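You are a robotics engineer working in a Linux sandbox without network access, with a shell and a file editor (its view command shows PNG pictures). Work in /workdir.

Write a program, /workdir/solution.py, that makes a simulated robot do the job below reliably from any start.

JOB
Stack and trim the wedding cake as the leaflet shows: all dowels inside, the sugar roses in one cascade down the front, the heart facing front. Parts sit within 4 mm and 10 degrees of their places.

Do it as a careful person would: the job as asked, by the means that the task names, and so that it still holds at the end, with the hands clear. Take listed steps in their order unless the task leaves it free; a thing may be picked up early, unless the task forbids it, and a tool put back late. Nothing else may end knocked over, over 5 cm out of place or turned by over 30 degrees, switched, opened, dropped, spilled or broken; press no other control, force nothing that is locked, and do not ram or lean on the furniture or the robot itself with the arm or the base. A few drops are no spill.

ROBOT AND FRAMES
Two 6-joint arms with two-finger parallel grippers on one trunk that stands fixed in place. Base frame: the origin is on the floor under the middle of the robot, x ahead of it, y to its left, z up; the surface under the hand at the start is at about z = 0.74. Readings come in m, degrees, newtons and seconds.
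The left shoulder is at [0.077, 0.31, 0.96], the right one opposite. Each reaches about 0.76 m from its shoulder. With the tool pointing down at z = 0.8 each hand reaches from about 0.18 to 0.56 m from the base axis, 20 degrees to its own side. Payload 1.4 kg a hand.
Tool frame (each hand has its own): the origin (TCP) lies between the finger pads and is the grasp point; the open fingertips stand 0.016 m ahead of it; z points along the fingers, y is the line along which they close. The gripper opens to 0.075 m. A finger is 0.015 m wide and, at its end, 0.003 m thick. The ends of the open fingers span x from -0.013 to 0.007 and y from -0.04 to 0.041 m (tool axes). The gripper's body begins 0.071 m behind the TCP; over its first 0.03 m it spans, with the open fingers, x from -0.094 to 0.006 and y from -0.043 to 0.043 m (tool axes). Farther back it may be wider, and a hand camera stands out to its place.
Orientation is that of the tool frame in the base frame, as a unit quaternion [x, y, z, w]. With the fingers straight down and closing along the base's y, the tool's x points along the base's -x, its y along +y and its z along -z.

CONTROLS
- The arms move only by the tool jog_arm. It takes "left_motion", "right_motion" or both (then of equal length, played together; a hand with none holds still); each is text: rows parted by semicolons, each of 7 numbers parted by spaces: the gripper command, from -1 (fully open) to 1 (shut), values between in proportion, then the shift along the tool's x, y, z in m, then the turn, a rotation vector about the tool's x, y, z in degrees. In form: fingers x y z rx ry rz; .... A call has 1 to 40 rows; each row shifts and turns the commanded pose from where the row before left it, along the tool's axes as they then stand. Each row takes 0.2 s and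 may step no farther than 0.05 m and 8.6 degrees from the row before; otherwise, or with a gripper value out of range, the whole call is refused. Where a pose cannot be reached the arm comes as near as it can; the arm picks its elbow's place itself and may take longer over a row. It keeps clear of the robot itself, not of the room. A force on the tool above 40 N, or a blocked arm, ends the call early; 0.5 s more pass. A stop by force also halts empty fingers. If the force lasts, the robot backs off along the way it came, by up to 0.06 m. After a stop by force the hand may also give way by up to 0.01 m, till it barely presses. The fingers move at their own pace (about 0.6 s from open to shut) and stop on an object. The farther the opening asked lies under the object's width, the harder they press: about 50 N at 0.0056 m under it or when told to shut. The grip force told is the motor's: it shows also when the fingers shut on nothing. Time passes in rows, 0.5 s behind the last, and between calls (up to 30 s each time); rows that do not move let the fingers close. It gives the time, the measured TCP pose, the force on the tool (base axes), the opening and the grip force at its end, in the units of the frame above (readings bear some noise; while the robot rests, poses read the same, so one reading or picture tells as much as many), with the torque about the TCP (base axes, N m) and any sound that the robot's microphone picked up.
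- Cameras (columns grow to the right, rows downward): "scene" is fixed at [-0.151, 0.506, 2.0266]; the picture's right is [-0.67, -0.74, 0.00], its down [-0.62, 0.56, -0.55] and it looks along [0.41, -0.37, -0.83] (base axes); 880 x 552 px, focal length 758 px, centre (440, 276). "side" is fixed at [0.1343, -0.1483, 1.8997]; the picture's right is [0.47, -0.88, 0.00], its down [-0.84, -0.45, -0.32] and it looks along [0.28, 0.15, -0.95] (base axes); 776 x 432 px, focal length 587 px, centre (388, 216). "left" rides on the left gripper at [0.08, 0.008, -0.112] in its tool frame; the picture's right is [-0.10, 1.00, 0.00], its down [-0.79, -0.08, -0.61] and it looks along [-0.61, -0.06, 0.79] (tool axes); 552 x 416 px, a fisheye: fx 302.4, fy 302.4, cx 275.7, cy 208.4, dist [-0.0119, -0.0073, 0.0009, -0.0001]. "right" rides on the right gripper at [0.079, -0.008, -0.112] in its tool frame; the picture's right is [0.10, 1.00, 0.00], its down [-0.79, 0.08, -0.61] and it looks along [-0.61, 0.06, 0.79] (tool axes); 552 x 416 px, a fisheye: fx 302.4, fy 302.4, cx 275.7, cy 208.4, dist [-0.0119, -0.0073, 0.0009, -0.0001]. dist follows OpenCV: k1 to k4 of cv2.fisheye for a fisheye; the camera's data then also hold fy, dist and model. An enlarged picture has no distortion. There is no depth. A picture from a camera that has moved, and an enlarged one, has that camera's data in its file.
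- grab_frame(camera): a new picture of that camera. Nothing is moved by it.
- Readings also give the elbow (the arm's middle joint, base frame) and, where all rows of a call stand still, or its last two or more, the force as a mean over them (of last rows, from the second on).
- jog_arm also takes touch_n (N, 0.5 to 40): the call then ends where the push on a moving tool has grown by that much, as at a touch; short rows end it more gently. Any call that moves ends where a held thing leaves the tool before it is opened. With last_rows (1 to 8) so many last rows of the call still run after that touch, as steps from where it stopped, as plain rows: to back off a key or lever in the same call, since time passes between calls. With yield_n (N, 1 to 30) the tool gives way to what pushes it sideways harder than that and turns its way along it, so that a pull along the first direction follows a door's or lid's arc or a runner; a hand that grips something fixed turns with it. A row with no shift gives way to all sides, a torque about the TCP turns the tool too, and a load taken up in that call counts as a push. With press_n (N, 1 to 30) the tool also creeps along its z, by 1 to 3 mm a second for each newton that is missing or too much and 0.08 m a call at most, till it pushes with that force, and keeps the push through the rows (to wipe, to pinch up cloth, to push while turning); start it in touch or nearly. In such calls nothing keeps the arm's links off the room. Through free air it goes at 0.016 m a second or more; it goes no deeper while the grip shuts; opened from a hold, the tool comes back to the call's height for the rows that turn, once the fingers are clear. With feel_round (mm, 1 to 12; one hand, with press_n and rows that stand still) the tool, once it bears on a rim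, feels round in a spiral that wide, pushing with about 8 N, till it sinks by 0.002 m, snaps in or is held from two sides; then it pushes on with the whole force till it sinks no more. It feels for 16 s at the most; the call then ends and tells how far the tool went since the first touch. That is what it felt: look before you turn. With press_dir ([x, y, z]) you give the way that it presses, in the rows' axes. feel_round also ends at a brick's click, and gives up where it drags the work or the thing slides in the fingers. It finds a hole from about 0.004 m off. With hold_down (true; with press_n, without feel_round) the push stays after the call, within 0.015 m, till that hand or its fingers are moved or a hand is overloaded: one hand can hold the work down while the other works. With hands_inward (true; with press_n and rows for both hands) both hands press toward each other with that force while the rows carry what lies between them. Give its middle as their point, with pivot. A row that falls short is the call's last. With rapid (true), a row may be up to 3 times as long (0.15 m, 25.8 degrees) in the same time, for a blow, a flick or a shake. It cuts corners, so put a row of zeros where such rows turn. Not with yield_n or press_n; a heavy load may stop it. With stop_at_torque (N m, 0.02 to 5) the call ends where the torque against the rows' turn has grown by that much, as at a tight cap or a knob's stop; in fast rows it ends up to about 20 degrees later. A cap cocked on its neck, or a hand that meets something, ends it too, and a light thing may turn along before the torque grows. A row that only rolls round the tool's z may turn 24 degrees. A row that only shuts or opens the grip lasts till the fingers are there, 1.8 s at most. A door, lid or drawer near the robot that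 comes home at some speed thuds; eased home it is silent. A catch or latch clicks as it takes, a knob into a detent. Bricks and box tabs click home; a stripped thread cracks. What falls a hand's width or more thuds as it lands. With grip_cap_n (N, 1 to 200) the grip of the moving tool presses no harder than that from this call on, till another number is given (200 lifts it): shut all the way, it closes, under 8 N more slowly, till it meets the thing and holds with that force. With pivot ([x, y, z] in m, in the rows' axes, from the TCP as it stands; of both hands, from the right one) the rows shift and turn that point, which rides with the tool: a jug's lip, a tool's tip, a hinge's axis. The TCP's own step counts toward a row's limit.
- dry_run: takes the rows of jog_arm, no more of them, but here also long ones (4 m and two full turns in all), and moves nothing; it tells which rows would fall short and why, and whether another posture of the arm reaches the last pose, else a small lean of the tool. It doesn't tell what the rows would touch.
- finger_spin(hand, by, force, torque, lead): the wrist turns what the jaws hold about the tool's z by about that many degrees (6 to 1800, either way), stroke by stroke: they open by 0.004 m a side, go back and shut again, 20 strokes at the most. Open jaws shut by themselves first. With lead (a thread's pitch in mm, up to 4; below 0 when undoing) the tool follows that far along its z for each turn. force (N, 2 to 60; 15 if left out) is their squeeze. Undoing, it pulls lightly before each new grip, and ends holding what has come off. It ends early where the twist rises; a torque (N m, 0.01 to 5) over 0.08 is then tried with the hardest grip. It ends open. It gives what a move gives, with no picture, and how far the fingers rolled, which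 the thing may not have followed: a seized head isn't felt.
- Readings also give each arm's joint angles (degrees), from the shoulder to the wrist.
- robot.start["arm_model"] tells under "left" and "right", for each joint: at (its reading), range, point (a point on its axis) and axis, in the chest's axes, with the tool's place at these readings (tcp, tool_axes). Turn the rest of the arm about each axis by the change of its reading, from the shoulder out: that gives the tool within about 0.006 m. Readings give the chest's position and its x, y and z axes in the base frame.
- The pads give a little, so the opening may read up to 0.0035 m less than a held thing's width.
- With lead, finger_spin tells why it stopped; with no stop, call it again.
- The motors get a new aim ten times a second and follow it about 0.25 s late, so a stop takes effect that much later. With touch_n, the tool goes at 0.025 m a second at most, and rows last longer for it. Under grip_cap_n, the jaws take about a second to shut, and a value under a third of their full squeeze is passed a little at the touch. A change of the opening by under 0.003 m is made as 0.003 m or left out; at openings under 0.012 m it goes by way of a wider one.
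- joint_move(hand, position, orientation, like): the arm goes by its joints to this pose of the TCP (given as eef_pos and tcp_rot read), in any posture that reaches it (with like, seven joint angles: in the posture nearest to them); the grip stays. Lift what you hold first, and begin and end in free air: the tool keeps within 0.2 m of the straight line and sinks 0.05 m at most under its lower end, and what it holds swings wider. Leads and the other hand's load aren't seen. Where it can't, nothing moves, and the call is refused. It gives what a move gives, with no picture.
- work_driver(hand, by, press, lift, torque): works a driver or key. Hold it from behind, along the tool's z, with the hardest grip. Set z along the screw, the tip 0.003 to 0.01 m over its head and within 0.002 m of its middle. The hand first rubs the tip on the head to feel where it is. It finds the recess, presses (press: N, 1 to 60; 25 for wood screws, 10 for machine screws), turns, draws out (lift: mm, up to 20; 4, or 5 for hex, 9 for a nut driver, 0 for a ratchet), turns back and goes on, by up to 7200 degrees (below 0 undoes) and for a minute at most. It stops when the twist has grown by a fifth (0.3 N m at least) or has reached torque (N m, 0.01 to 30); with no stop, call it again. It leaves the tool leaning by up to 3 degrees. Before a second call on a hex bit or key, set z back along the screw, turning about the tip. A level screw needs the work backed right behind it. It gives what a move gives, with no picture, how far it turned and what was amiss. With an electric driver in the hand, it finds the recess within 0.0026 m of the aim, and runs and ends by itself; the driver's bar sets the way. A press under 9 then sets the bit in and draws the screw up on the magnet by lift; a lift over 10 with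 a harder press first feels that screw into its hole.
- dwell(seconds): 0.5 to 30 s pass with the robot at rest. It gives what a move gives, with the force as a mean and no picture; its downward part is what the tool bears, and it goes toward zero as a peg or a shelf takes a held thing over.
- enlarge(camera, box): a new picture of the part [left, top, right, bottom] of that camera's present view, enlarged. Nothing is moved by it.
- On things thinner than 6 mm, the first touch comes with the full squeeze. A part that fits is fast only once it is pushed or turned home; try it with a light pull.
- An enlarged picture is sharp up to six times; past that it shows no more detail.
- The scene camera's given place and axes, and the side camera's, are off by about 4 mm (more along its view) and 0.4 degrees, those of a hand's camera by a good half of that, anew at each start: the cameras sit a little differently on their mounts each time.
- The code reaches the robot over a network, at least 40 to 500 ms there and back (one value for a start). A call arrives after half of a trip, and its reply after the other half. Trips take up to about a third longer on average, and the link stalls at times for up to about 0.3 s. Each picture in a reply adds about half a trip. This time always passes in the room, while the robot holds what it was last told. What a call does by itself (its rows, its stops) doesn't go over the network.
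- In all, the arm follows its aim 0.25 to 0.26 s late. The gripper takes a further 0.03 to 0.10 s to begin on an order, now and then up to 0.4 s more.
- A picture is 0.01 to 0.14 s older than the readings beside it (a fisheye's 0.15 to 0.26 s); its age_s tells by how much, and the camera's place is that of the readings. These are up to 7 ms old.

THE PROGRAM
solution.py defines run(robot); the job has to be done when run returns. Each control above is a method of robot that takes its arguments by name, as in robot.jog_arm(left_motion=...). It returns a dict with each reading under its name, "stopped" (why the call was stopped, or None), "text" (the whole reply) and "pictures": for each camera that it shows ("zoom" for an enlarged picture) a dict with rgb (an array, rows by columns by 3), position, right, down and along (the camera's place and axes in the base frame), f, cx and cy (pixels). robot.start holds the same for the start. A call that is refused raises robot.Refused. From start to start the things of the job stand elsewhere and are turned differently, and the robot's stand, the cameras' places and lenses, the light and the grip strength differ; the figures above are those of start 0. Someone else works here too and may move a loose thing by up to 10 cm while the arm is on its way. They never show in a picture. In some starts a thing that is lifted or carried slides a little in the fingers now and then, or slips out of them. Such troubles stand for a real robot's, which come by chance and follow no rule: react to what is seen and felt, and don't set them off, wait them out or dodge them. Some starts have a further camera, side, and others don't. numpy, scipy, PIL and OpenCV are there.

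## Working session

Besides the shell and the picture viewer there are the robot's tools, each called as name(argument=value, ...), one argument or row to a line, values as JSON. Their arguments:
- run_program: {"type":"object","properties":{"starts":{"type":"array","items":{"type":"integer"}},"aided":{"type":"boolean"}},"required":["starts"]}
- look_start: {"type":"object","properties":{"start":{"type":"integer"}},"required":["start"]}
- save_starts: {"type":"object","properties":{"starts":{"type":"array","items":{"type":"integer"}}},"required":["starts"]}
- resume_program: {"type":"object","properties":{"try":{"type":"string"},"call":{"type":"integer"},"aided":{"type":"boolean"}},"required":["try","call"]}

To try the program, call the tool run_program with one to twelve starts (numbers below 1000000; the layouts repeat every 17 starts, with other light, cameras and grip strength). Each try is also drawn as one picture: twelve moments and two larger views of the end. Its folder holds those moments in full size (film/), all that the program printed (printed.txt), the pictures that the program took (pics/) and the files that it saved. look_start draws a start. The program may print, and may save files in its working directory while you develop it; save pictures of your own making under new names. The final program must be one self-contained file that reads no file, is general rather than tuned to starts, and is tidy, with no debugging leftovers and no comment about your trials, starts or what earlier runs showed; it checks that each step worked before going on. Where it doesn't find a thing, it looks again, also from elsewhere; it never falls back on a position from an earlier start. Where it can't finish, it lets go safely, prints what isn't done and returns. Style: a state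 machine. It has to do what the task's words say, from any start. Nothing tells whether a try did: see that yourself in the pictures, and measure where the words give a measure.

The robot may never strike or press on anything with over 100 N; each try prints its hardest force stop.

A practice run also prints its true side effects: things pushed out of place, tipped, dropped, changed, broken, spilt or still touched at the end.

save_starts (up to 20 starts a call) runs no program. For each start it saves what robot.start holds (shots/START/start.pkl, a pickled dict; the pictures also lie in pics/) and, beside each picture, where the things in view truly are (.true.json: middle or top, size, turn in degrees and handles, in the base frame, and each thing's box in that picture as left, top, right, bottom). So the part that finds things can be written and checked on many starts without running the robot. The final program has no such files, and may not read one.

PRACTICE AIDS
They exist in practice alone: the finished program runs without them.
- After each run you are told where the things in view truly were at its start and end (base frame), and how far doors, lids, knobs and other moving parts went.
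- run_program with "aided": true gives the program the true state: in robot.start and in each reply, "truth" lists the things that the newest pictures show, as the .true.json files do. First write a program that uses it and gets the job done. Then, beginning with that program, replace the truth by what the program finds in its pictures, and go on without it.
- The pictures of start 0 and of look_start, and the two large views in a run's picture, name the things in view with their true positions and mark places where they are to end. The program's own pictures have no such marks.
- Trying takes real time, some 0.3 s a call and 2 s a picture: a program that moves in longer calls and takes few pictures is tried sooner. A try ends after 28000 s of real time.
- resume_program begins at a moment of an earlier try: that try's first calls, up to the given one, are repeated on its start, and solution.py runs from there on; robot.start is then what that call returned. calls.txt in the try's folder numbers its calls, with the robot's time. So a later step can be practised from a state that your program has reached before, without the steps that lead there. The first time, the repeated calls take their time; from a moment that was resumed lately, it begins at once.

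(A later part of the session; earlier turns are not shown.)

```bash
cd /workdir && cat src/a_geom.py src/b_view.py src/c_model.py
```

```text
import copy
import itertools
from collections import namedtuple

import cv2
import numpy as np
from numpy.linalg import inv as inverse
from scipy.spatial import ConvexHull
from scipy.spatial.transform import Rotation

# ----------------------------------------------------------------------------------------------
# Geometry (metres and degrees; a pose is a 4 x 4 matrix)
# ----------------------------------------------------------------------------------------------
MM = 0.001
UP = np.array([0.0, 0.0, 1.0])


def pose(position=(0, 0, 0), axes=None):
    matrix = np.eye(4)
    matrix[:3, 3] = position
    if axes is not None:
        matrix[:3, :3] = axes
    return matrix


def turned(vector):
    """The rotation matrix of a rotation vector in degrees."""
    return cv2.Rodrigues(np.radians(np.asarray(vector, float)))[0]


def turn_of(axes):
    """The rotation vector in degrees of a rotation matrix."""
    return np.degrees(Rotation.from_matrix(axes).as_rotvec())


def upright(position, yaw=0.0):
    return pose(position, turned(UP * yaw))


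def raised(matrix, height):
    return pose(height * UP) @ matrix


def nudged(matrix, change):
    """Shifted by the first three numbers, and turned about its own origin by the next three (base axes)."""
    return pose(matrix[:3, 3] + change[:3], turned(change[3:6]) @ matrix[:3, :3])


def stretched(scales):
    """Scales along the two diagonals between x and y."""
    diagonals = upright((0, 0, 0), 45)
    return diagonals @ np.diag([*scales, 1, 1]) @ diagonals.T


def carry(matrix, points):
    return np.asarray(points, float) @ matrix[:3, :3].T + matrix[:3, 3]


def yaw_of(matrix):
    return np.degrees(np.arctan2(matrix[1, 0] - matrix[0, 1], matrix[0, 0] + matrix[1, 1]))


def tilt_of(matrix):
    return np.degrees(np.arccos(np.clip(matrix[2, 2], -1, 1)))


def wrap(angle, period=360):
    return (angle + period / 2) % period - period / 2


def polar(radius, angle, z=0.0):
    angle = np.radians(angle)
    return np.stack(np.broadcast_arrays(radius * np.cos(angle), radius * np.sin(angle), z), -1)


def length(vector):
    return np.linalg.norm(vector, axis=-1)


def unit(vector):
    return vector / np.maximum(length(vector), 1e-12)[..., None]

# ----------------------------------------------------------------------------------------------
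# Pictures
# ----------------------------------------------------------------------------------------------
def ramp(value, low, high):
    return np.clip((value - low) / (high - low), 0, 1)


class View:
    """A picture together with the camera that took it."""

    def __init__(self, picture):
        self.colours = cv2.GaussianBlur(np.asarray(picture["rgb"], np.float32), (0, 0), 0.8)
        self.size = np.array(self.colours.shape[1::-1])
        self.eye = np.array(picture["position"], float)
        u, _, v = np.linalg.svd(np.array([picture["right"], picture["down"], picture["along"]], float))
        self.axes = u @ v
        self.f = picture["f"]
        self.centre = np.array([picture["cx"], picture["cy"]]) - 0.5
        self.fisheye = picture["dist"] if picture.get("model") == "fisheye" else None
        self.hidden = np.zeros(self.colours.shape[:2], np.uint8)

    def move(self, matrix):
        self.eye, self.axes = carry(matrix, self.eye), self.axes @ matrix[:3, :3].T

    def project(self, points):
        """Pixels of points given in the base frame."""
        local = (points - self.eye) @ self.axes.T
        if self.fisheye is None:
            return self.centre + self.f * local[..., :2] / np.maximum(local[..., 2:], 1e-3)
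        aside = np.maximum(length(local[..., :2]), 1e-9)
        angle = np.arctan2(aside, local[..., 2])
        bent = angle * np.polyval([*self.fisheye[::-1], 1], np.minimum(angle, 1.4) ** 2)
        return self.centre + self.f * local[..., :2] * (bent / aside)[..., None]

    def behind(self, models, margin=0.002):
        """This view with the parts masked that the models cover."""
        masked = copy.copy(self)
        masked.hidden = self.hidden.copy()
        for solid in (solid for model in models for solid in model.solids):
            depth = (solid.middle - self.eye) @ self.axes[2]
            if depth > 0.02:
                rim = along_loop(solid.outline(self.eye), 0.004)[0]
                corners = [np.clip(self.project(rim), -8000, 8000).round().astype(np.int32)]
                cv2.fillPoly(masked.hidden, corners, 1)
                cv2.polylines(masked.hidden, corners, True, 1, int(2 * margin * self.f / depth) + 1)
        return masked

    def shows(self, pixels):
        inside = np.all((pixels > 2) & (pixels < self.size - 3), -1)
        if self.fisheye is not None:
            inside &= length(pixels - self.centre) < 1.03 * self.f
        return inside & (self.sample(self.hidden, pixels)[..., 0] == 0)

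    @staticmethod
    def sample(image, pixels):
        grid = pixels.astype(np.float32).reshape(pixels.shape[0], -1, 2)
        values = cv2.remap(image, grid, None, cv2.INTER_LINEAR, borderMode=cv2.BORDER_REPLICATE)
        return values.reshape(*pixels.shape[:-1], -1)

    def tones(self, pixels):
        """Brightness, redness and yellowness at the pixels, on a log scale."""
        red, green, blue = np.moveaxis(np.log(self.sample(self.colours, pixels) + 20), -1, 0)
        return (red + green + blue) / 3, red - green, (red + green) / 2 - blue

    def likeness(self, colour, points):
        """How well the picture has the named colour at the points, from 0 to 1."""
        bright, red, yellow = self.tones(self.project(points))
        if colour == "cream":
            return ramp(bright, 4.55, 4.8) * ramp(yellow, 0.0, 0.12) * ramp(red + yellow / 2, 0.46, 0.34)
        if colour == "wood":
            return ramp(red + yellow, 0.08, 0.35) * ramp(bright, 5.45, 5.2)
        if colour == "gold":
            return ramp(yellow, 0.0, 0.2) * ramp(bright, 5.45, 5.2)
        if colour == "pink":
            return ramp(red + yellow, 0.0, 0.3)
        return ramp(red + yellow, 0.0, -0.15)


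# ----------------------------------------------------------------------------------------------
# Shapes: convex solids, and lines drawn on them
# ----------------------------------------------------------------------------------------------
class Solid:
    """The convex hull of some points. Its outline counts as an edge with the given weight."""

    def __init__(self, points, weight=1.0, planes=None):
        self.points, self.weight = np.asarray(points, float).reshape(-1, 3), weight
        self.planes = np.unique(ConvexHull(self.points).equations.round(6), axis=0) if planes is None else planes
        self.middle = (self.points.min(0) + self.points.max(0)) / 2
        self.radius = length(self.points - self.middle).max()

    def moved(self, matrix, weight):
        return Solid(carry(matrix, self.points), self.weight * weight, self.planes @ inverse(matrix))

    def entry(self, eye, rays):
        """How far along each unit ray the solid begins; infinite where the ray misses it."""
        distance = np.full(len(rays), np.inf)
        offset = self.middle - eye
        near = offset @ offset - (rays @ offset) ** 2 < self.radius ** 2
        if near.any():
            rate = rays[near] @ self.planes[:, :3].T
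            rate[rate == 0] = 1e-12
            cross = -(self.planes[:, :3] @ eye + self.planes[:, 3]) / rate
            enters = np.where(rate < 0, cross, -np.inf).max(1)
            leaves = np.where(rate > 0, cross, np.inf).min(1)
            distance[near] = np.where((enters < leaves) & (enters > 0), enters, np.inf)
        return distance

    def outline(self, eye):
        """The corners of the silhouette as it is seen from the eye."""
        along = unit(self.middle - eye)
        across = unit(np.cross(along, [0.31, 0.53, 0.79]))
        local = (self.points - eye) @ np.array([across, np.cross(along, across), along]).T
        flat = 1000 * local[:, :2] / np.maximum(local[:, 2:], 1e-4)
        return self.points[cv2.convexHull(flat.astype(np.float32), returnPoints=False)[:, 0]]


def lathe(profile, at=(0, 0, 0), sides=24):
    """The points of a round body; the profile lists (radius, height) in millimetres."""
    angles = np.arange(sides) * 360 / sides
    grown = MM / np.cos(np.pi / sides) ** 0.7
    return np.concatenate([polar(radius * grown, angles, z * MM) for radius, z in profile]) + at


def boxed(profile):
    """The points of a body with corners; the profile lists (depth, width, height) in millimetres."""
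    return MM * np.array([[sx * depth / 2, sy * width / 2, z] for depth, width, z in profile
                          for sx, sy in ((-1, -1), (-1, 1), (1, 1), (1, -1))])


def along_loop(corners, spacing, least=12):
    """Evenly spaced points on a closed line, and the line's direction at them."""
    closed = np.vstack([corners, corners[:1]])
    way = np.concatenate([[0], np.cumsum(length(np.diff(closed, axis=0)))])
    count = max(least, int(way[-1] / spacing))
    steps = (np.arange(count) + 0.5) * way[-1] / count
    piece = np.searchsorted(way, steps) - 1
    direction = unit(closed[piece + 1] - closed[piece])
    return closed[piece] + direction * (steps - way[piece])[:, None], direction


class Model:
    """Solids, and closed lines drawn on them (the rims of holes, the edges of faces)."""

    def __init__(self, solids=(), lines=()):
        self.solids, self.lines = list(solids), list(lines)

    def __add__(self, other):
        return Model(self.solids + other.solids, self.lines + other.lines)

    def moved(self, matrix, weight=1.0):
        return Model([solid.moved(matrix, weight) for solid in self.solids],
                     [(carry(matrix, line), own * weight) for line, own in self.lines])

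    def bulk(self):
        """The radius of a ball around its first solid that holds it all."""
        return max(length(solid.points - self.solids[0].middle).max() for solid in self.solids)

    def clearance(self, points, far=0.1):
        """The distance of each point from the solids, rather too small than too great, and at most far."""
        distance = np.full(points.shape[:-1], far)
        for solid in self.solids:
            around = length(points - solid.middle) - solid.radius
            near = around < distance
            if near.any():
                faces = (points[near] @ solid.planes[:, :3].T + solid.planes[:, 3]).max(1)
                distance[near] = np.minimum(distance[near], np.maximum(faces, around[near]))
        return distance

    def edges(self, eye, spacing):
        """Points on the edges that the eye sees, the edges' direction there, and their weights."""
        loops = [(solid.outline(eye), solid.weight, index) for index, solid in enumerate(self.solids) if solid.weight]
        loops += [(line, weight, -1) for line, weight in self.lines if weight]
        pieces = [along_loop(line, spacing) for line, _, _ in loops]
        points, directions = (np.concatenate(column) for column in zip(*pieces))
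        weights, owners = np.repeat([loop[1:] for loop in loops], [len(piece[0]) for piece in pieces], axis=0).T
        rays, distance = unit(points - eye), length(points - eye)
        seen = np.ones(len(points), bool)
        for index, solid in enumerate(self.solids):
            seen &= (owners == index) | (solid.entry(eye, rays) > distance - 0.0006)
        return points[seen], directions[seen], weights[seen]
```

```bash
cd /workdir && cat src/d_things.py src/e_fit.py
```

```text
# ----------------------------------------------------------------------------------------------
# The things of the job (sizes in millimetres)
# ----------------------------------------------------------------------------------------------
TABLE = 0.74
PEG_DIAGONAL = 0.0168
SPRINGS_BACK = 0.175    # the share of its width that a gripped tier regains
TRUNK = Model([Solid(boxed([(318, 892, 740), (318, 892, 847)]))]
              + [Solid(lathe([(58, 847), (58, 1000)], (0.06, side, 0), 12)) for side in (-0.3, 0.3)])

# A way to hold a part: the TCP's height over its origin and distance short of its axis; the headings (from its
# own yaw) and the lean of the hand that suit it; the opening to approach with; the opening and force of the grip;
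# the least lean that keeps the fingers clear of the part; and a cost for a way that is second best.
Hold = namedtuple("Hold", "height short headings lean opening width force least_lean cost", defaults=(0, 0))
ANY_HEADING = np.arange(-180, 180, 10)


class Thing:
    """A shape and its believed place: an offset from its carrier (a thing or a hand), or from the base frame."""

    def __init__(self, name, model, rise=0.0, colour=None, footprint=None, period=360, holes=()):
        self.name, self.model, self.plain = name, model, model
        self.rise = rise * MM          # height of its origin above its foot
        self.colour = colour
        self.footprint = footprint     # lower and upper rim of its main body
        self.period = period           # the turn after which it looks the same
        self.holes = list(holes)       # middle and diameter of each
        self.sure = 0.68               # the share of its edges that a picture must confirm
        self.holds = []
        self.weight = 0.0              # in newtons, where it is enough to bend the arm
        self.soft = False
        self.scales = np.ones(2)       # a soft thing is narrower along a diagonal at which it is, or was, gripped
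        self.carrier, self.offset, self.parts = None, None, []
        self.is_reference = False      # both arms take their bearings from it; its front is toward the robot
        self.done = False

    @property
    def pose(self):
        return self.offset if self.carrier is None else self.carrier.pose @ self.offset

    @property
    def place(self):
        return self.pose[:3, 3]

    def put(self, offset, carrier=None):
        if self.carrier is not None:
            self.carrier.parts.remove(self)
        if carrier is not None:
            carrier.parts.append(self)
        self.carrier, self.offset = carrier, offset
        return self

    def reshape(self, scales):
        if self.soft:
            self.scales, self.model = scales, self.plain.moved(stretched(scales))

    @property
    def base(self):
        """The thing on the table that carries it."""
        return self.carrier.base if isinstance(self.carrier, Thing) else self

    @property
    def foot(self):
        return carry(self.pose, -self.rise * UP)

    @property
    def height(self):
        return max(solid.points[:, 2].max() for solid in self.model.solids) + self.rise

    @property
    def radius(self):
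        return length(self.model.solids[0].points[:, :2]).max()

    def whole(self, weight=1.0):
        """Its model together with everything that it carries, whose edges get the given weight."""
        return sum((part.whole().moved(part.offset, weight) for part in self.parts), self.model)

    def placed(self):
        return self.whole().moved(self.pose)


def rims(holes, weight):
    return [(lathe([(diameter / 2, 0)], hole), weight) for hole, diameter in holes]


def make_tier(name, radius, height, peg, dowel_holes=(), rose_holes=()):
    """The origin is the middle of the top face; at yaw 0 the tier stands as the leaflet shows it."""
    rounded = [(radius - 2.8 + 2.8 * np.cos(a), 2.8 * np.sin(a) - 2.8) for a in np.radians([0, 45, 90])]
    solids = [Solid(lathe([(radius, 10 - height), *rounded], sides=48)),
              Solid(lathe([(radius + 0.3, -height), (radius + 0.3, 10 - height)], sides=48), 0.3),
              Solid(boxed([(12, 12, 0), (12, 12, peg - 3), (8, 8, peg)]))]
    creases = [(boxed([(12, 12, 0), (12, 12, peg - 3)])[[corner, corner + 4]], 0.4) for corner in range(4)]
    footprint = lathe([(radius, 15 - height)]), lathe([(radius, 0)])
    holes = [(hole, 13) for hole in dowel_holes] + [(hole, 6.5) for hole in rose_holes]
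    tier = Thing(name, Model(solids, creases + rims(holes, 2)), height, "cream", footprint, 360 if holes else 90, holes)
    tier.peg, tier.dowel_holes, tier.rose_holes = peg * MM, list(dowel_holes), list(rose_holes)
    tier.soft, tier.weight = True, 1.65e-5 * radius ** 2 * height
    tier.holds = [Hold(20 * MM, 0, (-135, -45, 45, 135), 30, 0.034, 0.014, 5)]
    return tier


def make_large_tier():
    tier = make_tier("large tier", 100, 80, 30, polar(46 * MM, [-45, 45, -135, 135]), polar(88 * MM, [124, 154, 184]))
    tier.model += Model([Solid(lathe([(118, -80), (118, -81)], sides=48), 0.5), Solid(lathe([(90, -81), (90, -110)]), 0)])
    tier.rise, tier.sure, tier.is_reference = 110 * MM, 0.56, True
    return tier


def make_dowel(name, size):
    """The origin is the lower tip."""
    dowel = Thing(name, Model([Solid(lathe([(4.5, 0), (6, 2.1), (6, size - 2.1), (4.5, size)]))]), period=10)
    dowel.stem = size * MM
    dowel.holds = [Hold((size - 8) * MM, 0, ANY_HEADING, 35, 0.032, 0.011, 25)]
    return dowel


def make_rose():
    """The origin is the tip of the stem."""
    rose = Thing("rose", Model([Solid(lathe([(1.75, 0), (2.75, 1.5), (2.75, 30)], sides=16)),
                                Solid(lathe([(11, 28), (13.5, 37), (7, 42)]), 0.3)]), period=10)
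    rose.stem, rose.pinkness, rose.sure = 26 * MM, 0.0, 0.6
    rose.holds = [Hold(45 * MM, 6 * MM, ANY_HEADING, 40, 0.044, 0.029, 10)]
    return rose


def make_holder(name, depth, width, diameter, sunk, slots):
    """A wooden block whose origin is the middle of its top face; slots lists (x, y, part)."""
    body = boxed([(depth, width, -28), (depth, width, 0)])
    holes = [MM * np.array([x, y, 0.0]) for x, y, _ in slots]
    lines = [(body[4:], 0.5)] + rims([(hole, diameter) for hole in holes], 0.7)
    holder = Thing(name, Model([Solid(body)], lines), 28, "wood", (body[:4], body[4:]))
    for hole, (_, _, part) in zip(holes, slots):
        part.put(pose(hole - sunk * MM * UP), holder)
    return holder


def make_heart():
    """The origin is the middle of its foot; at yaw 0 it faces front."""
    foot = boxed([(22, 22, 0), (22, 22, 30)])
    bead = lathe([(2.6 * np.cos(a), 2.6 * np.sin(a)) for a in np.radians([-70, -35, 0, 35, 70])], sides=8)
    bends = MM * np.array([(0, 0, 31.6), (0, 24.3, 55), (0, 27.6, 66), (0, 21.8, 74.4), (0, 13, 77.8), (0, 4, 73.9), (0, 0, 66.3)])
    wire = [Solid(np.vstack([bead + a * [1, side, 1], bead + b * [1, side, 1]]), 0.4)
            for side in (-1, 1) for a, b in zip(bends, bends[1:])]
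    heart = Thing("heart", Model([Solid(foot), *wire], [(foot[4:], 0.5)]), 0, "gold", (foot[:4] + 0.004 * UP, foot[4:] - 0.004 * UP), 180)
    heart.sure = 0.53
    heart.holds = [Hold(29 * MM, 4 * MM, (-90, 90), 40, 0.044, 0.021, 15),
                   Hold(27 * MM, 17.5 * MM, (0, 180), 48, 0.072, 0.021, 15, least_lean=44, cost=2)]
    return heart


def make_leaflet():
    """The origin is the middle of its lower front edge."""
    sheet = MM * np.array([(x + thick, y, z) for x, z in ((0, 0), (152, 261)) for y in (-212.5, 212.5) for thick in (0, 2)])
    return Thing("leaflet", Model([Solid(sheet), Solid(np.vstack([sheet * [1, 0.97, 0.97] + [0.003, 0, 0], sheet * [1.2, 0.97, 0]]), 0)]))


class Slot:
    """A place for a part of some kind: its seat on the host that takes it, and how far it slides to get there."""

    def __init__(self, kind, host, plain_seat, depth=0.0, let_go=0.0, is_hole=False):
        self.kind, self.host, self.plain_seat, self.depth, self.is_hole = kind, host, plain_seat, depth, is_hole
        self.let_go = let_go    # the height over the seat at which the fingers open

    def __str__(self):
        return f"{self.kind} on the {self.host.name}"

    @property
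    def seat(self):
        if self.host is None:
            return self.plain_seat
        return pose(carry(stretched(self.host.scales), self.plain_seat[:3, 3]))

    @property
    def pose(self):
        return self.seat if self.host is None else self.host.pose @ self.seat

    @property
    def mouth(self):
        """Where the part's foot begins to go in: the top of the hole or the tip of the peg."""
        return self.pose[:3, 3] + self.depth * UP if self.is_hole else self.host.place + self.depth * UP


def hole_for(kind, part, tier, hole, guided):
    return Slot(kind, tier, pose(hole - part.stem * UP), part.stem, part.stem - guided, True)


def peg_for(part, tier):
    """The grip narrows a soft tier's socket, so that it takes only the peg's tip till the fingers ease."""
    return Slot(part.name, tier, pose(part.rise * UP), tier.peg, tier.peg - 0.004 if part.soft else 0.001)


class World:
    """Everything that is on the table."""

    def __init__(self):
        self.large = make_large_tier()
        self.medium = make_tier("medium tier", 70, 62, 30, polar(29 * MM, [0, -120, 120]), polar(58 * MM, [186, 230]))
        self.small = make_tier("small tier", 42.5, 56, 24)
        self.long_dowels = [make_dowel("long dowel", 76) for _ in range(4)]
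        self.short_dowels = [make_dowel("short dowel", 58) for _ in range(3)]
        self.roses = [make_rose() for _ in range(5)]
        self.rack = make_holder("dowel rack", 90, 200, 13.6, 20,
                                [(25, y, dowel) for y, dowel in zip((-75, -25, 25, 75), self.long_dowels)]
                                + [(-25, y, dowel) for y, dowel in zip((-50, 0, 50), self.short_dowels)])
        self.block = make_holder("flower block", 95, 170, 7.6, 16,
                                 [(*at, rose) for at, rose in zip(((27, -60), (27, 0), (27, 60), (-27, -30), (-27, 30)), self.roses)])
        self.heart, self.leaflet = make_heart(), make_leaflet()
        self.things = [self.large, self.leaflet, self.medium, self.small, self.rack, self.block, self.heart,
                       *self.long_dowels, *self.short_dowels, *self.roses]
        self.setbacks, self.dice = 0, np.random.default_rng(0)

    def whim(self, shape):
        """Costs by chance, so that a step that has failed is not tried in just the same way again."""
        return self.dice.uniform(0, min(1.2 * self.setbacks, 4), shape)

    def leaflet_steps(self):
        """The slots in the order in which the leaflet fills them."""
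        large, medium = self.large, self.medium
        roses = [(tier, hole) for tier in (large, medium) for hole in tier.rose_holes]
        return [*(hole_for("long dowel", self.long_dowels[0], large, hole, 0.03) for hole in large.dowel_holes),
                peg_for(medium, large),
                *(hole_for("short dowel", self.short_dowels[0], medium, hole, 0.026) for hole in medium.dowel_holes),
                peg_for(self.small, medium),
                *(hole_for(colour + " rose", self.roses[0], tier, hole, 0.018)
                  for colour, (tier, hole) in zip(("blue", "pink", "blue", "pink", "blue"), roses)),
                peg_for(self.heart, self.small)]

    def spare(self, kind):
        """The parts of a kind that have yet to be set; one that is already somewhere on the cake comes first."""
        parts = [thing for thing in self.things if thing.name == kind and not thing.done]
        return [part for part in parts if part.base is self.large] or parts

    def unknown(self):
        """The things that have to be found."""
        return [thing for thing in self.things if thing.offset is None and thing is not self.leaflet]

    def cake_around(self, host):
        """The cake with the marks of one tier alone, since each has some play on its peg."""
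        def shape(thing):
            return sum(map(shape, thing.parts), thing.model.moved(thing.pose, float(thing.colour == "cream")))
        return Model(shape(self.large).solids, host.model.moved(host.pose).lines)

    def standing(self, but=None):
        """The things that are known to stand on the table itself."""
        return [thing for thing in self.things if thing.carrier is None and thing.offset is not None and thing is not but]

    def obstacles(self, but=None):
        def shape(thing):
            parts = (shape(part) for part in thing.parts if part is not but)
            return sum(parts, thing.model.moved(thing.pose))
        return sum((shape(thing) for thing in self.standing(but)), TRUNK)


# ----------------------------------------------------------------------------------------------
# Fitting a model to the edges in a picture
# ----------------------------------------------------------------------------------------------
MOST_TRIES = 36


def best_of(*trials):
    """Of some results of fits, the one that the picture confirms best."""
    return max(trials, key=lambda trial: trial[1])


def nearest_edges(view, points, directions, reach):
    """For each point: its pixel, the edge's normal, the way to the best edge across it, and that edge's strength."""
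    pixels = view.project(points)
    tangent = unit(view.project(points + 1e-4 * directions) - pixels)
    normal = tangent[:, ::-1] * [1, -1]
    steps = np.arange(-reach - 2, reach + 3)
    line = pixels[:, None] + steps[:, None] * normal[:, None]
    profile = sum(view.sample(view.colours, line + side * tangent[:, None]) for side in (-1.5, 0, 1.5)) / 3
    change = length(profile[:, 2:] - profile[:, :-2])
    before, here, after = change[:, :-2], change[:, 1:-1], change[:, 2:]
    strength = here / (profile[:, 2:-2].mean(-1) + 60)
    score = np.minimum(strength, 0.15 + 0.2 * strength) * np.exp(-(steps[2:-2] / reach) ** 2)
    score *= (here >= after) & (here > before)
    best = np.arange(len(points)), score.argmax(1)
    bend = np.minimum(before[best] - 2 * here[best] + after[best], -1e-9)
    offset = steps[2:-2][best[1]] + np.clip(0.5 * (before[best] - after[best]) / bend, -0.5, 0.5)
    usable = (score[best] > 0) & view.shows(pixels) & view.shows(pixels + offset[:, None] * normal)
    return pixels, normal, offset, usable * ramp(strength[best], 0.02, 0.08)


def edge_table(view, model, placed, slopes, window, scale):
    """A row for each point on the model's visible edges: the way in pixels to the picture's edge, that edge's
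    strength, the point's weight, the window, and how far each of the slopes of the pose moves the point that way."""
    local, directions, weights = model.edges(carry(inverse(placed), view.eye), 5 / scale)
    shown = np.flatnonzero(view.shows(view.project(carry(placed, local)))) if len(local) else []
    if len(shown) < 10:
        return np.zeros((0, 4 + len(slopes)))
    points = carry(placed, local[shown])
    pixels, normal, offset, strength = nearest_edges(view, points, directions[shown] @ placed[:3, :3].T, window)
    slide = np.stack([((view.project(points + 1e-5 * axis) - pixels) * normal).sum(1) for axis in np.eye(3)], 1) / 1e-5
    rates = np.stack([(carry(slope, local[shown]) * slide).sum(1) for slope in slopes], 1)
    return np.c_[offset, strength, weights[shown], np.full(len(shown), window), rates]


def adjust(sights, place, spread, reach):
    """Finds the values with which the edges of some models lie on those of the pictures.

    sights: pairs of a view and a model. place(values): the pose of each of the models.
    spread: how far each value may be from zero.
    reach: how far from the models' edges the pictures are searched at first, in metres (for all, or for each).
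    Returns the values, and for each sight the share of the visible edges that the picture confirms.
    """
    spread, values = np.array(spread, float), np.zeros(len(spread))
    scales = np.array([view.f / length(view.eye - carry(placed, model.solids[0].middle))
                       for (view, model), placed in zip(sights, place(values))])
    widest = np.clip(reach * scales, 3, 60)
    for windows in [*np.geomspace(widest, 3, 1 + int(2.5 * np.log(widest.max() / 3))).round().astype(int), [3] * len(sights)]:
        poses = np.array(place(values))
        slopes = np.stack([(place(values + 1e-3 * step) - poses) / 1e-3 for step in np.diag(spread)], 1)
        tables = [edge_table(*sight, *details) for sight, *details in zip(sights, poses, slopes, windows, scales)]
        table, step = np.vstack(tables), np.zeros(len(spread))
        (offset, strength, weights, window), rates = table[:, :4].T, table[:, 4:]
        for width in np.geomspace(window, np.maximum(0.7, window / 5), 6):
            trust = 0.25 * weights * strength / (width + (offset - rates @ step) ** 2 / width) ** 2
            step = np.linalg.solve(rates.T @ (rates * trust[:, None]) + np.eye(len(step)), rates.T @ (trust * offset) - values / spread)
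        values = values + step * spread
    confirmed = [(table[:, 1] > 0.15) & (abs(table[:, 0] - table[:, 4:] @ step) < max(1.0, 0.0003 * scale))
                 for table, scale in zip(tables, scales)]
    return values, np.array([table[:, 2] @ good / (table[:, 2].sum() + 3) for table, good in zip(tables, confirmed)])


def fit(view, model, guess, spread, reach):
    """Moves one model from a guess, which may be off by the spread (three shifts, three turns), onto one picture."""
    values, qualities = adjust([(view, model)], lambda values: [nudged(guess, values)], spread, reach)
    return nudged(guess, values), qualities[0]


def likely_shifts(view, model, guess, limits, step):
    """Shifts within the limits that bring the model's edges near the picture's, with their scores, the best first."""
    local, directions, weights = model.edges(carry(inverse(guess), view.eye), max(0.002, model.bulk() / 25))
    points, directions = carry(guess, local), directions @ guess[:3, :3].T
    shown = np.flatnonzero(view.shows(view.project(points))) if len(points) else []
    if len(shown) < 10:
        return []
    shown = shown[::1 + len(shown) // 120]
    points, directions, weights = points[shown], directions[shown], weights[shown]
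    across = 0.7 * step * unit(np.cross(directions, points - view.eye))
    aside = view.project(points + across) - view.project(points)
    shifts = np.array(list(itertools.product(*(step * np.arange(-count, count + 1) for count in (np.array(limits) / step).round()))))
    pixels = view.project(points + shifts[:, None])
    left, right = view.sample(view.colours, pixels + aside), view.sample(view.colours, pixels - aside)
    strength = ramp(length(left - right) / ((left + right).mean(-1) / 2 + 60), 0.03, 0.2) * view.shows(pixels)
    scores, found = strength @ weights / weights.sum(), []
    sight = unit(points.mean(0) - view.eye)
    while len(found) < MOST_TRIES and scores.max() > 0:
        best = scores.argmax()
        found.append((scores[best], shifts[best]))
        scores[length(np.cross(shifts - shifts[best], sight)) < 1.6 * step] = 0
    return found


def seek(view, model, guesses, spread, rounds=2):
    """Like fit, but for several guesses that may each be off by twice the spread."""
    limits = 2 * np.array(spread[:3])
    step = min(max(limits.max() / 8, 0.003), model.bulk() / 12)
    limits = np.minimum(limits, 8 * step)
    starts = [(score, pose(shift) @ guess) for guess in guesses for score, shift in likely_shifts(view, model, guess, limits, step)]
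    best = guesses[0], 0.0
    for tries, (_, start) in enumerate(sorted(starts, key=lambda start: -start[0])[:MOST_TRIES]):
        best = best_of(best, fit(view, model, start, spread, 1.4 * step))
        if best[1] > max(0.85 - 0.015 * tries, 0.72):
            return best
    if rounds > 1:
        best = best_of(best, seek(view, model, [best[0]], np.multiply(spread, (0.5, 0.5, 0.5, 1, 1, 1)), rounds - 1))
    return best
```

```bash
cd /workdir && cat src/f_find.py src/g_arm.py
```

```text
# ----------------------------------------------------------------------------------------------
# Finding a standing thing in a picture
# ----------------------------------------------------------------------------------------------
def likely_poses(view, thing, centre, span, count):
    """Poses on the table at which the thing's footprint is filled with its colour and the ground around it is not."""
    cell = 0.004
    steps = np.arange(-span, span, cell)
    ground = np.stack(np.meshgrid(centre[0] + steps, centre[1] + steps, [TABLE + thing.rise], indexing="ij"), -1)[:, :, 0]
    levels = [ground + rim[0, 2] * UP for rim in thing.footprint]
    shown = np.all([view.shows(view.project(level)) for level in levels], 0).astype(float)
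    filled = shown * np.min([view.likeness(thing.colour, level) for level in levels], 0)
    covered = (filled + shown * (1 - np.max([view.likeness("blue", level) for level in levels], 0))) / 2
    rim = thing.footprint[0]
    half = int(length(rim[:, :2]).max() / cell) + 6
    yaws = np.arange(0, 180, 10) if thing.holes == [] and thing.period == 360 else np.zeros(1)
    scores = []
    for yaw in yaws:
        inner = np.zeros((2 * half + 1,) * 2, np.uint8)
        corners = carry(upright((0, 0, 0), yaw), rim)[:, 1::-1] / cell + half
        cv2.fillPoly(inner, [corners.round().astype(np.int32)], 1)
        outer = cv2.dilate(inner, np.ones((9, 9))) - cv2.dilate(inner, np.ones((3, 3)))
        means = []
        for zone, image in ((inner, filled), (outer, covered)):
            total, area = (cv2.filter2D(layer, -1, zone.astype(float), borderType=cv2.BORDER_CONSTANT) for layer in (image, shown))
            means.append(total / np.maximum(area, 0.6 * zone.sum()))
        scores.append(means[0] - means[1])
    best, poses = np.max(scores, 0), []
    while len(poses) < count and best.max() > 0.25:
        at = np.unravel_index(best.argmax(), best.shape)
        poses.append(upright(ground[at], yaws[np.argmax([score[at] for score in scores])]))
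        best[length(ground - ground[at]) < 0.04] = 0
    return poses


def turn_by_holes(view, tier, placed, turns):
    """Which of the turns about its own axis brings a tier's open holes onto spots that are darker than their surroundings."""
    cover = Model([solid for part in tier.parts for solid in part.whole().moved(part.offset).solids if solid.middle[2] > 0])
    holes = [(hole, diameter) for hole, diameter in tier.holes if cover.clearance(hole[None])[0] > 0.004]
    if not holes:
        return 0.0
    view = view.behind([cover.moved(placed)])
    rings = np.array([[lathe([(share * diameter, 0)], hole, 8) for share in (0.25, 0.8)] for hole, diameter in holes])
    pixels = view.project(np.array([carry(placed @ upright((0, 0, 0), turn) @ stretched(tier.scales), rings) for turn in turns]))
    bright, shown = view.tones(pixels)[0], view.shows(pixels)
    darkness = ramp(np.median(bright[:, :, 1], -1) - bright[:, :, 0].mean(-1), 0.06, 0.4) * shown[:, :, 0].all(-1)
    return turns[np.argmax(darkness.sum(1) - 0.1 * (turns / turns.max()) ** 2)]


def best_turn(view, thing, placed, slack):
    """Tries the turns about its own axis that the thing's outline does not tell apart."""
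    if thing.is_reference:
        turns = [turn_by_holes(view, thing, placed, np.arange(-40, 41))]
    elif thing.holes:
        turns = [0, turn_by_holes(view, thing, placed, np.arange(-180, 180))]
    else:
        turns = range(0, thing.period, 15 if thing.period < 360 else 360)
    spread = (0.005, 0.005, slack[0], slack[1], slack[1], 8)
    return best_of(*(fit(view, thing.whole(), placed @ upright((0, 0, 0), turn), spread, 0.004) for turn in turns))


def best_pose(view, thing, guess, slack):
    """The pose near a guess that the picture confirms best, and how well.

    slack: how far the camera may be from where it is thought to be (metres, degrees).
    """
    model, spread = thing.whole(), (0.012, 0.012, slack[0], slack[1], slack[1], 10)
    if thing.colour == "cream":
        return best_turn(view, thing, seek(view, Model(model.solids), [guess], spread)[0], slack)
    turns = (0, 180) if thing.period == 360 else range(0, thing.period, 15)
    return seek(view, model, [guess @ upright((0, 0, 0), turn) for turn in turns], spread)


def find_leaflet(view, leaflet, cake):
    """The leaflet stands behind the cake and faces the robot."""
    trials = [fit(view, leaflet.model, upright([cake[0] + back, cake[1] + aside, TABLE], yaw), (0.03, 0.03, 0.003, 0.3, 0.3, 10), 0.03)
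              for back in (0.18, 0.22, 0.26) for aside in (-0.12, -0.06, 0, 0.06, 0.12) for yaw in (-8, 8)]
    return best_of(*trials)


# ----------------------------------------------------------------------------------------------
# The arms: kinematics, the shape of the hand, cameras and motion
# ----------------------------------------------------------------------------------------------
SHOULDER_OUT, UPPER_ARM, FOREARM, WRIST = 0.02, 0.26404, 0.25225, 0.0738
WRIST_TO_TCP = np.array([0.044, 0.0, 0.1664])
JOINT_LOW = np.array([-145, -86, 8, -73, -86, -116])
JOINT_HIGH = np.array([145, 116, 159, 100, 86, 116])
JOINT_GIVE = np.array([0.7, 0.7, 0.7, 3.0, 3.0, 3.0])    # degrees per newton metre
SWING_BACKLASH = 0.11
WIDE_OPEN = 0.075


class Trouble(Exception):
    """A step did not work."""


def hand_pose(position, heading, lean):
    """Fingers that point down, leaning forward along the heading, and close along a level line."""
    return upright(position, heading) @ pose(axes=turned([0, 180 - lean, 0]))


def heading_and_lean(tool):
    heading = np.degrees(np.arctan2(-tool[0, 1], tool[1, 1]))
    return heading, np.degrees(np.arctan2(tool[:3, 2] @ polar(1, heading), -tool[2, 2]))


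def joints_of(root, tools):
    """Swing, lift, elbow bend, wrist pitch, wrist yaw and roll for one or many tool poses."""
    across, along = tools[..., :3, 0], tools[..., :3, 2]
    wrist = tools[..., :3, 3] - tools[..., :3, :3] @ WRIST_TO_TCP - root
    swing = np.arctan2(wrist[..., 1], wrist[..., 0])
    out = polar(1, np.degrees(swing))
    yaw = np.arcsin((along * np.cross(UP, out)).sum(-1))
    slope = np.arctan2((along * out).sum(-1), along[..., 2]) % (2 * np.pi)
    level = np.cos(slope)[..., None] * out - np.sin(slope)[..., None] * UP
    roll = np.arctan2((across * np.cross(along, level)).sum(-1), (across * level).sum(-1))
    ahead = length(wrist[..., :2]) - SHOULDER_OUT - WRIST * np.sin(slope)
    above = wrist[..., 2] - WRIST * np.cos(slope)
    bend = np.arccos(np.clip((ahead ** 2 + above ** 2 - UPPER_ARM ** 2 - FOREARM ** 2) / (2 * UPPER_ARM * FOREARM), -1, 1))
    lift = np.arctan2(ahead, above) - np.arctan2(FOREARM * np.sin(bend), UPPER_ARM + FOREARM * np.cos(bend))
    return np.degrees(np.stack([swing, lift, bend, slope - lift - bend, yaw, roll], -1))


def links_of(root, joints):
    """The frames at the elbow, at the wrist's two joints and at the TCP."""
    swing, lift, bend, pitch, yaw, roll = joints
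    frames = [upright(root, swing) @ pose([SHOULDER_OUT, 0, 0])]
    for angle, link in ((lift, UPPER_ARM), (bend, FOREARM), (pitch, WRIST)):
        frames.append(frames[-1] @ pose(axes=turned([0, angle, 0])) @ pose(link * UP))
    return [*frames[1:], frames[-1] @ pose(axes=turned([-yaw, 0, 0]) @ turned(roll * UP)) @ pose(WRIST_TO_TCP)]


def tool_of(root, joints):
    return links_of(root, joints)[-1]


def sag(root, joints, weight):
    """The angles by which a weight in the fingers pulls the joints back."""
    levers = np.array([tool_of(root, joints + step)[2, 3] for step in np.degrees(1e-4) * np.eye(6)]) - tool_of(root, joints)[2, 3]
    return JOINT_GIVE * weight * levers / 1e-4


def between(start, end, shift, turn):
    """Poses from after the start up to the end, no farther apart than the given shift and turn."""
    way, twist = end[:3, 3] - start[:3, 3], turn_of(start[:3, :3].T @ end[:3, :3])
    count = int(max(length(way) / shift, length(twist) / turn)) + 1
    return [pose(start[:3, 3] + share * way, start[:3, :3] @ turned(share * twist)) for share in np.arange(1, count + 1) / count]


def gripper_model(opening):
    """The gripper as its own camera sees it."""
    tip = [(5.3, 0.2, 16), (5.3, 3.2, 16), (-6.7, 0.2, 16), (-6.7, 2, 16)]
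    waist = [(6, 0.2, -10), (6, 7, -10), (-32, 1.5, -10), (-32, 5, -10)]
    root = [(6, 22.7, -48), (6, 1, -62), (6, 26.5, -62), (-90, 8, -62), (-90, 9, -62)]
    fingers = [Solid((MM * np.array(piece) + [0, opening / 2, 0]) * [1, side, 1])
               for side in (-1, 1) for piece in (tip + waist, waist + root)]
    return Model([*fingers, Solid(boxed([(110, 110, -62), (110, 110, -100)]) - [0.044, 0, 0], 0)])


def gripper_balls(opening):
    """Balls (x, y, z, radius) that stand for the fingers, the gripper's body, its camera and the wrist."""
    finger = MM * np.array([(x, y, z, 0) for z, near, far, thick in
                            ((16, 6, -6, 3), (5, 6, -16, 5), (-8, 6, -27, 7), (-22, 6, -40, 12), (-36, 6, -53, 18), (-48, 6, -68, 24), (-58, 6, -93, 27))
                            for x, y in ((near, 0), (near, thick), (far, 0), (far, 2 + thick / 3))])
    body = [(x, y, -80, 18) for x in (-78, -44, -10) for y in (-32, 0, 32)]
    body += [(82, 0, -114, 28), (50, 0, -122, 15), (20, 0, -128, 15), (-44, 0, -120, 42), (-44, 0, -170, 48), (-44, 0, -220, 52)]
    return np.vstack([(finger + [0, opening / 2, 0, 0]) * [1, side, 1, 1] for side in (-1, 1)] + [MM * np.array(body)])


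class Camera:
    """A camera that is fixed in the room."""

    pose = np.eye(4)
    slack = (0.004, 0.5)

    def __init__(self, robot, name):
        self.robot, self.name = robot, name
        self.lens = View(robot.start["pictures"][name])

    def look(self, at=None, radius=None):
        """A new picture, enlarged around a point if one is given."""
        if at is None:
            view = View(self.robot.grab_frame(camera=self.name)["pictures"][self.name])
        else:
            local, size = carry(inverse(self.pose), at), self.lens.size
            half = np.clip(self.lens.f * radius / length(local - self.lens.eye), 40, size.min() / 2 - 1)
            middle = np.clip(self.lens.project(local), half, size - half)
            box = [int(edge) for edge in (*(middle - half), *(middle + half))]
            view = View(self.robot.enlarge(camera=self.name, box=box)["pictures"]["zoom"])
        view.eye, view.axes = self.lens.eye, self.lens.axes
        view.move(self.pose)
        return view


class Arm(Camera):
    """An arm with its gripper and camera.

    The readings are off by some degrees and millimetres. What the camera tells about that is kept
    as a correction, so that `pose` and all goals are true poses in the base frame.
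    """

    slack = (0.015, 3.0)

    def __init__(self, robot, name):
        super().__init__(robot, name)
        self.root = np.add(robot.start["chest position"], [*robot.start["arm_model"][name]["point"][0][:2], 0])
        self.shift, self.twist = np.zeros(3), np.eye(3)
        self.parts, self.grip, self.load = [], -1.0, 0.0
        self.swing = None
        self.lead = np.outer([-1, 1], [0.3, 1.0, 0.6, 0.5, 0.42, 0.3])
        self.take(robot.start)
        self.command = self.motors
        self.lens.move(inverse(self.reading))

    def take(self, reply):
        axes = Rotation.from_quat(reply[self.name + "_tcp_rot"]).as_matrix()
        self.motors = pose(reply[self.name + "_eef_pos"], axes)
        swing = joints_of(self.root, self.motors)[0]
        self.swing = swing if self.swing is None else np.clip(self.swing, swing - SWING_BACKLASH, swing + SWING_BACKLASH)
        self.reading = upright(self.root, self.swing - swing) @ pose(-self.root) @ self.motors
        self.opening, self.squeeze = reply[self.name + "_grip_width"], reply[self.name + "_finger_force"]

    @property
    def pose(self):
        return pose(self.reading[:3, 3] + self.shift, self.reading[:3, :3] @ self.twist)

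    def as_read(self, tool):
        return pose(tool[:3, 3] - self.shift, tool[:3, :3] @ self.twist.T)

    def correct(self, matrix):
        true = matrix @ self.pose
        self.shift, self.twist = true[:3, 3] - self.reading[:3, 3], self.reading[:3, :3].T @ true[:3, :3]

    def calibrate(self):
        """Finds the camera's true place on the hand from the fingers in its picture."""
        view = self.look()
        view.move(inverse(self.pose))
        fingers, quality = fit(view, gripper_model(self.opening), np.eye(4), (0.002,) * 3 + (0.25,) * 3, 0.006)
        if quality > 0.45:
            self.lens.move(inverse(fingers))
        return quality > 0.45

    def gripper(self):
        return gripper_model(self.opening).moved(self.pose)

    def balls(self):
        """The hand and what it holds, in the tool's frame."""
        corners = [point for part in self.parts for solid in part.whole().moved(part.offset).solids
                   for point in solid.points[::1 + len(solid.points) // 24]]
        return np.vstack([gripper_balls(self.opening), *([*corner, 0] for corner in corners)])

    def bulk(self, tool=None):
        """The room that the hand and the forearm take up."""
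        tool = self.pose if tool is None else tool
        around, balls = unit(np.array(list(itertools.product((-1, 0, 1), repeat=3)))), gripper_balls(self.opening)
        forearm = [frame[:3, 3] + 0.04 * around for frame in links_of(self.root, joints_of(self.root, tool))[:2]]
        return Model([Solid(carry(tool, balls[:, None, :3] + balls[:, None, 3:] * around)), Solid(forearm)])

    def rows(self, commands):
        """The text of a motion from the present commanded pose through these."""
        changes = [inverse(before) @ after for before, after in zip([self.command, *commands], commands)]
        rows = [" ".join(f"{value:.6f}" for value in (self.grip, *change[:3, 3], *turn_of(change[:3, :3]))) for change in changes]
        return {self.name + "_motion": "; ".join(rows)}

    def can_go(self, *goals):
        """Asks the robot whether the arm would get through the goals without meeting the trunk or the other arm."""
        return "fall short" not in self.robot.dry_run(**self.rows([self.as_read(goal) for goal in goals]))["text"]

    def jog(self, commands, **options):
        """Sends the commanded poses as rows. Returns why the call was stopped, if it was."""
        steps = [step for before, after in zip([self.command, *commands], commands) for step in between(before, after, 0.048, 8.3)]
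        for first in range(0, len(steps), 40):
            reply = self.robot.jog_arm(**self.rows(steps[first:first + 40]), **options)
            self.take(reply)
            if reply["stopped"] or "commanded pose is now" in reply["text"] or "out of reach" in reply["text"]:
                self.command = self.motors
                return reply["stopped"] or "fell short"
            self.command = steps[first:first + 40][-1]
        return None

    def go(self, *goals, pace=0.03, free=True):
        """Moves in straight lines through the goals, by at most `pace` metres a row.

        Each joint trails its command by an angle that depends on the load and on the way it turns. The
        commands lead by that angle, which is learnt from the moves that end in free air.
        """
        path = [self.reading]
        for goal in goals:
            path += between(path[-1], self.as_read(goal), pace, 200 * pace)
        angles = joints_of(self.root, np.array(path))
        lead, anchor, way, commands = self.trail(), angles[0], np.zeros(6, int), []
        for before, after in zip(angles, angles[1:]):
            turning = abs(after - anchor) > 0.05
            way, anchor = np.where(turning, np.sign(after - anchor), way).astype(int), np.where(turning, after, anchor)
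            lead = np.where(turning, self.lead[(way + 1) // 2, range(6)], np.clip(lead, *self.lead))
            commands += [joints + lead + sag(self.root, joints, self.load) for joints in ([after] if commands else [before, after])]
        commands += commands[-1:] * (4 if pace > 0.012 else 2)    # so that even the next picture shows the arm at rest
        stopped = self.jog([tool_of(self.root, np.clip(joints, JOINT_LOW, JOINT_HIGH)) for joints in commands])
        if free and not stopped:
            self.learn(way, abs(angles[-1] - angles[0]).max() > 4)
        return stopped

    def trail(self):
        now = joints_of(self.root, self.reading)
        return joints_of(self.root, self.command) - now - sag(self.root, now, self.load)

    def learn(self, way, far):
        trail = self.trail()
        for joint in np.flatnonzero(way):
            side = (way[joint] + 1) // 2
            error = trail[joint] - self.lead[side, joint]
            self.lead[side, joint] += 0.7 * error
            self.lead[1 - side, joint] += 0.4 * error * far
            play = np.clip(self.lead[1, joint] - self.lead[0, joint], 0.3, 3.5)
            self.lead[1 - side, joint] = self.lead[side, joint] - way[joint] * play

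    def open(self, opening):
        self.grip = float(np.clip(1 - 2 * opening / WIDE_OPEN, -1, 1))
        self.jog([self.command])

    def close(self, force):
        self.grip = 1.0
        self.jog([self.command], grip_cap_n=force)

    def hold(self, part, offset):
        """Notes that the fingers have taken the part."""
        part.put(offset, self)
        gripped = abs(polar(1, [45, 135]) @ offset[1, :3]) > 0.7
        part.reshape(np.where(gripped, self.opening / PEG_DIAGONAL, part.scales))
        self.load = part.weight

    def release(self, offset, carrier=None):
        """Notes that the part has left the fingers, and where it is now (None: unknown)."""
        part, self.load = self.parts[0], 0.0
        part.reshape(np.where(part.scales < 0.9, np.minimum(part.scales + SPRINGS_BACK, 1), part.scales))
        part.put(offset, carrier)

    def wait(self, seconds):
        self.take(self.robot.dwell(seconds=seconds))
```

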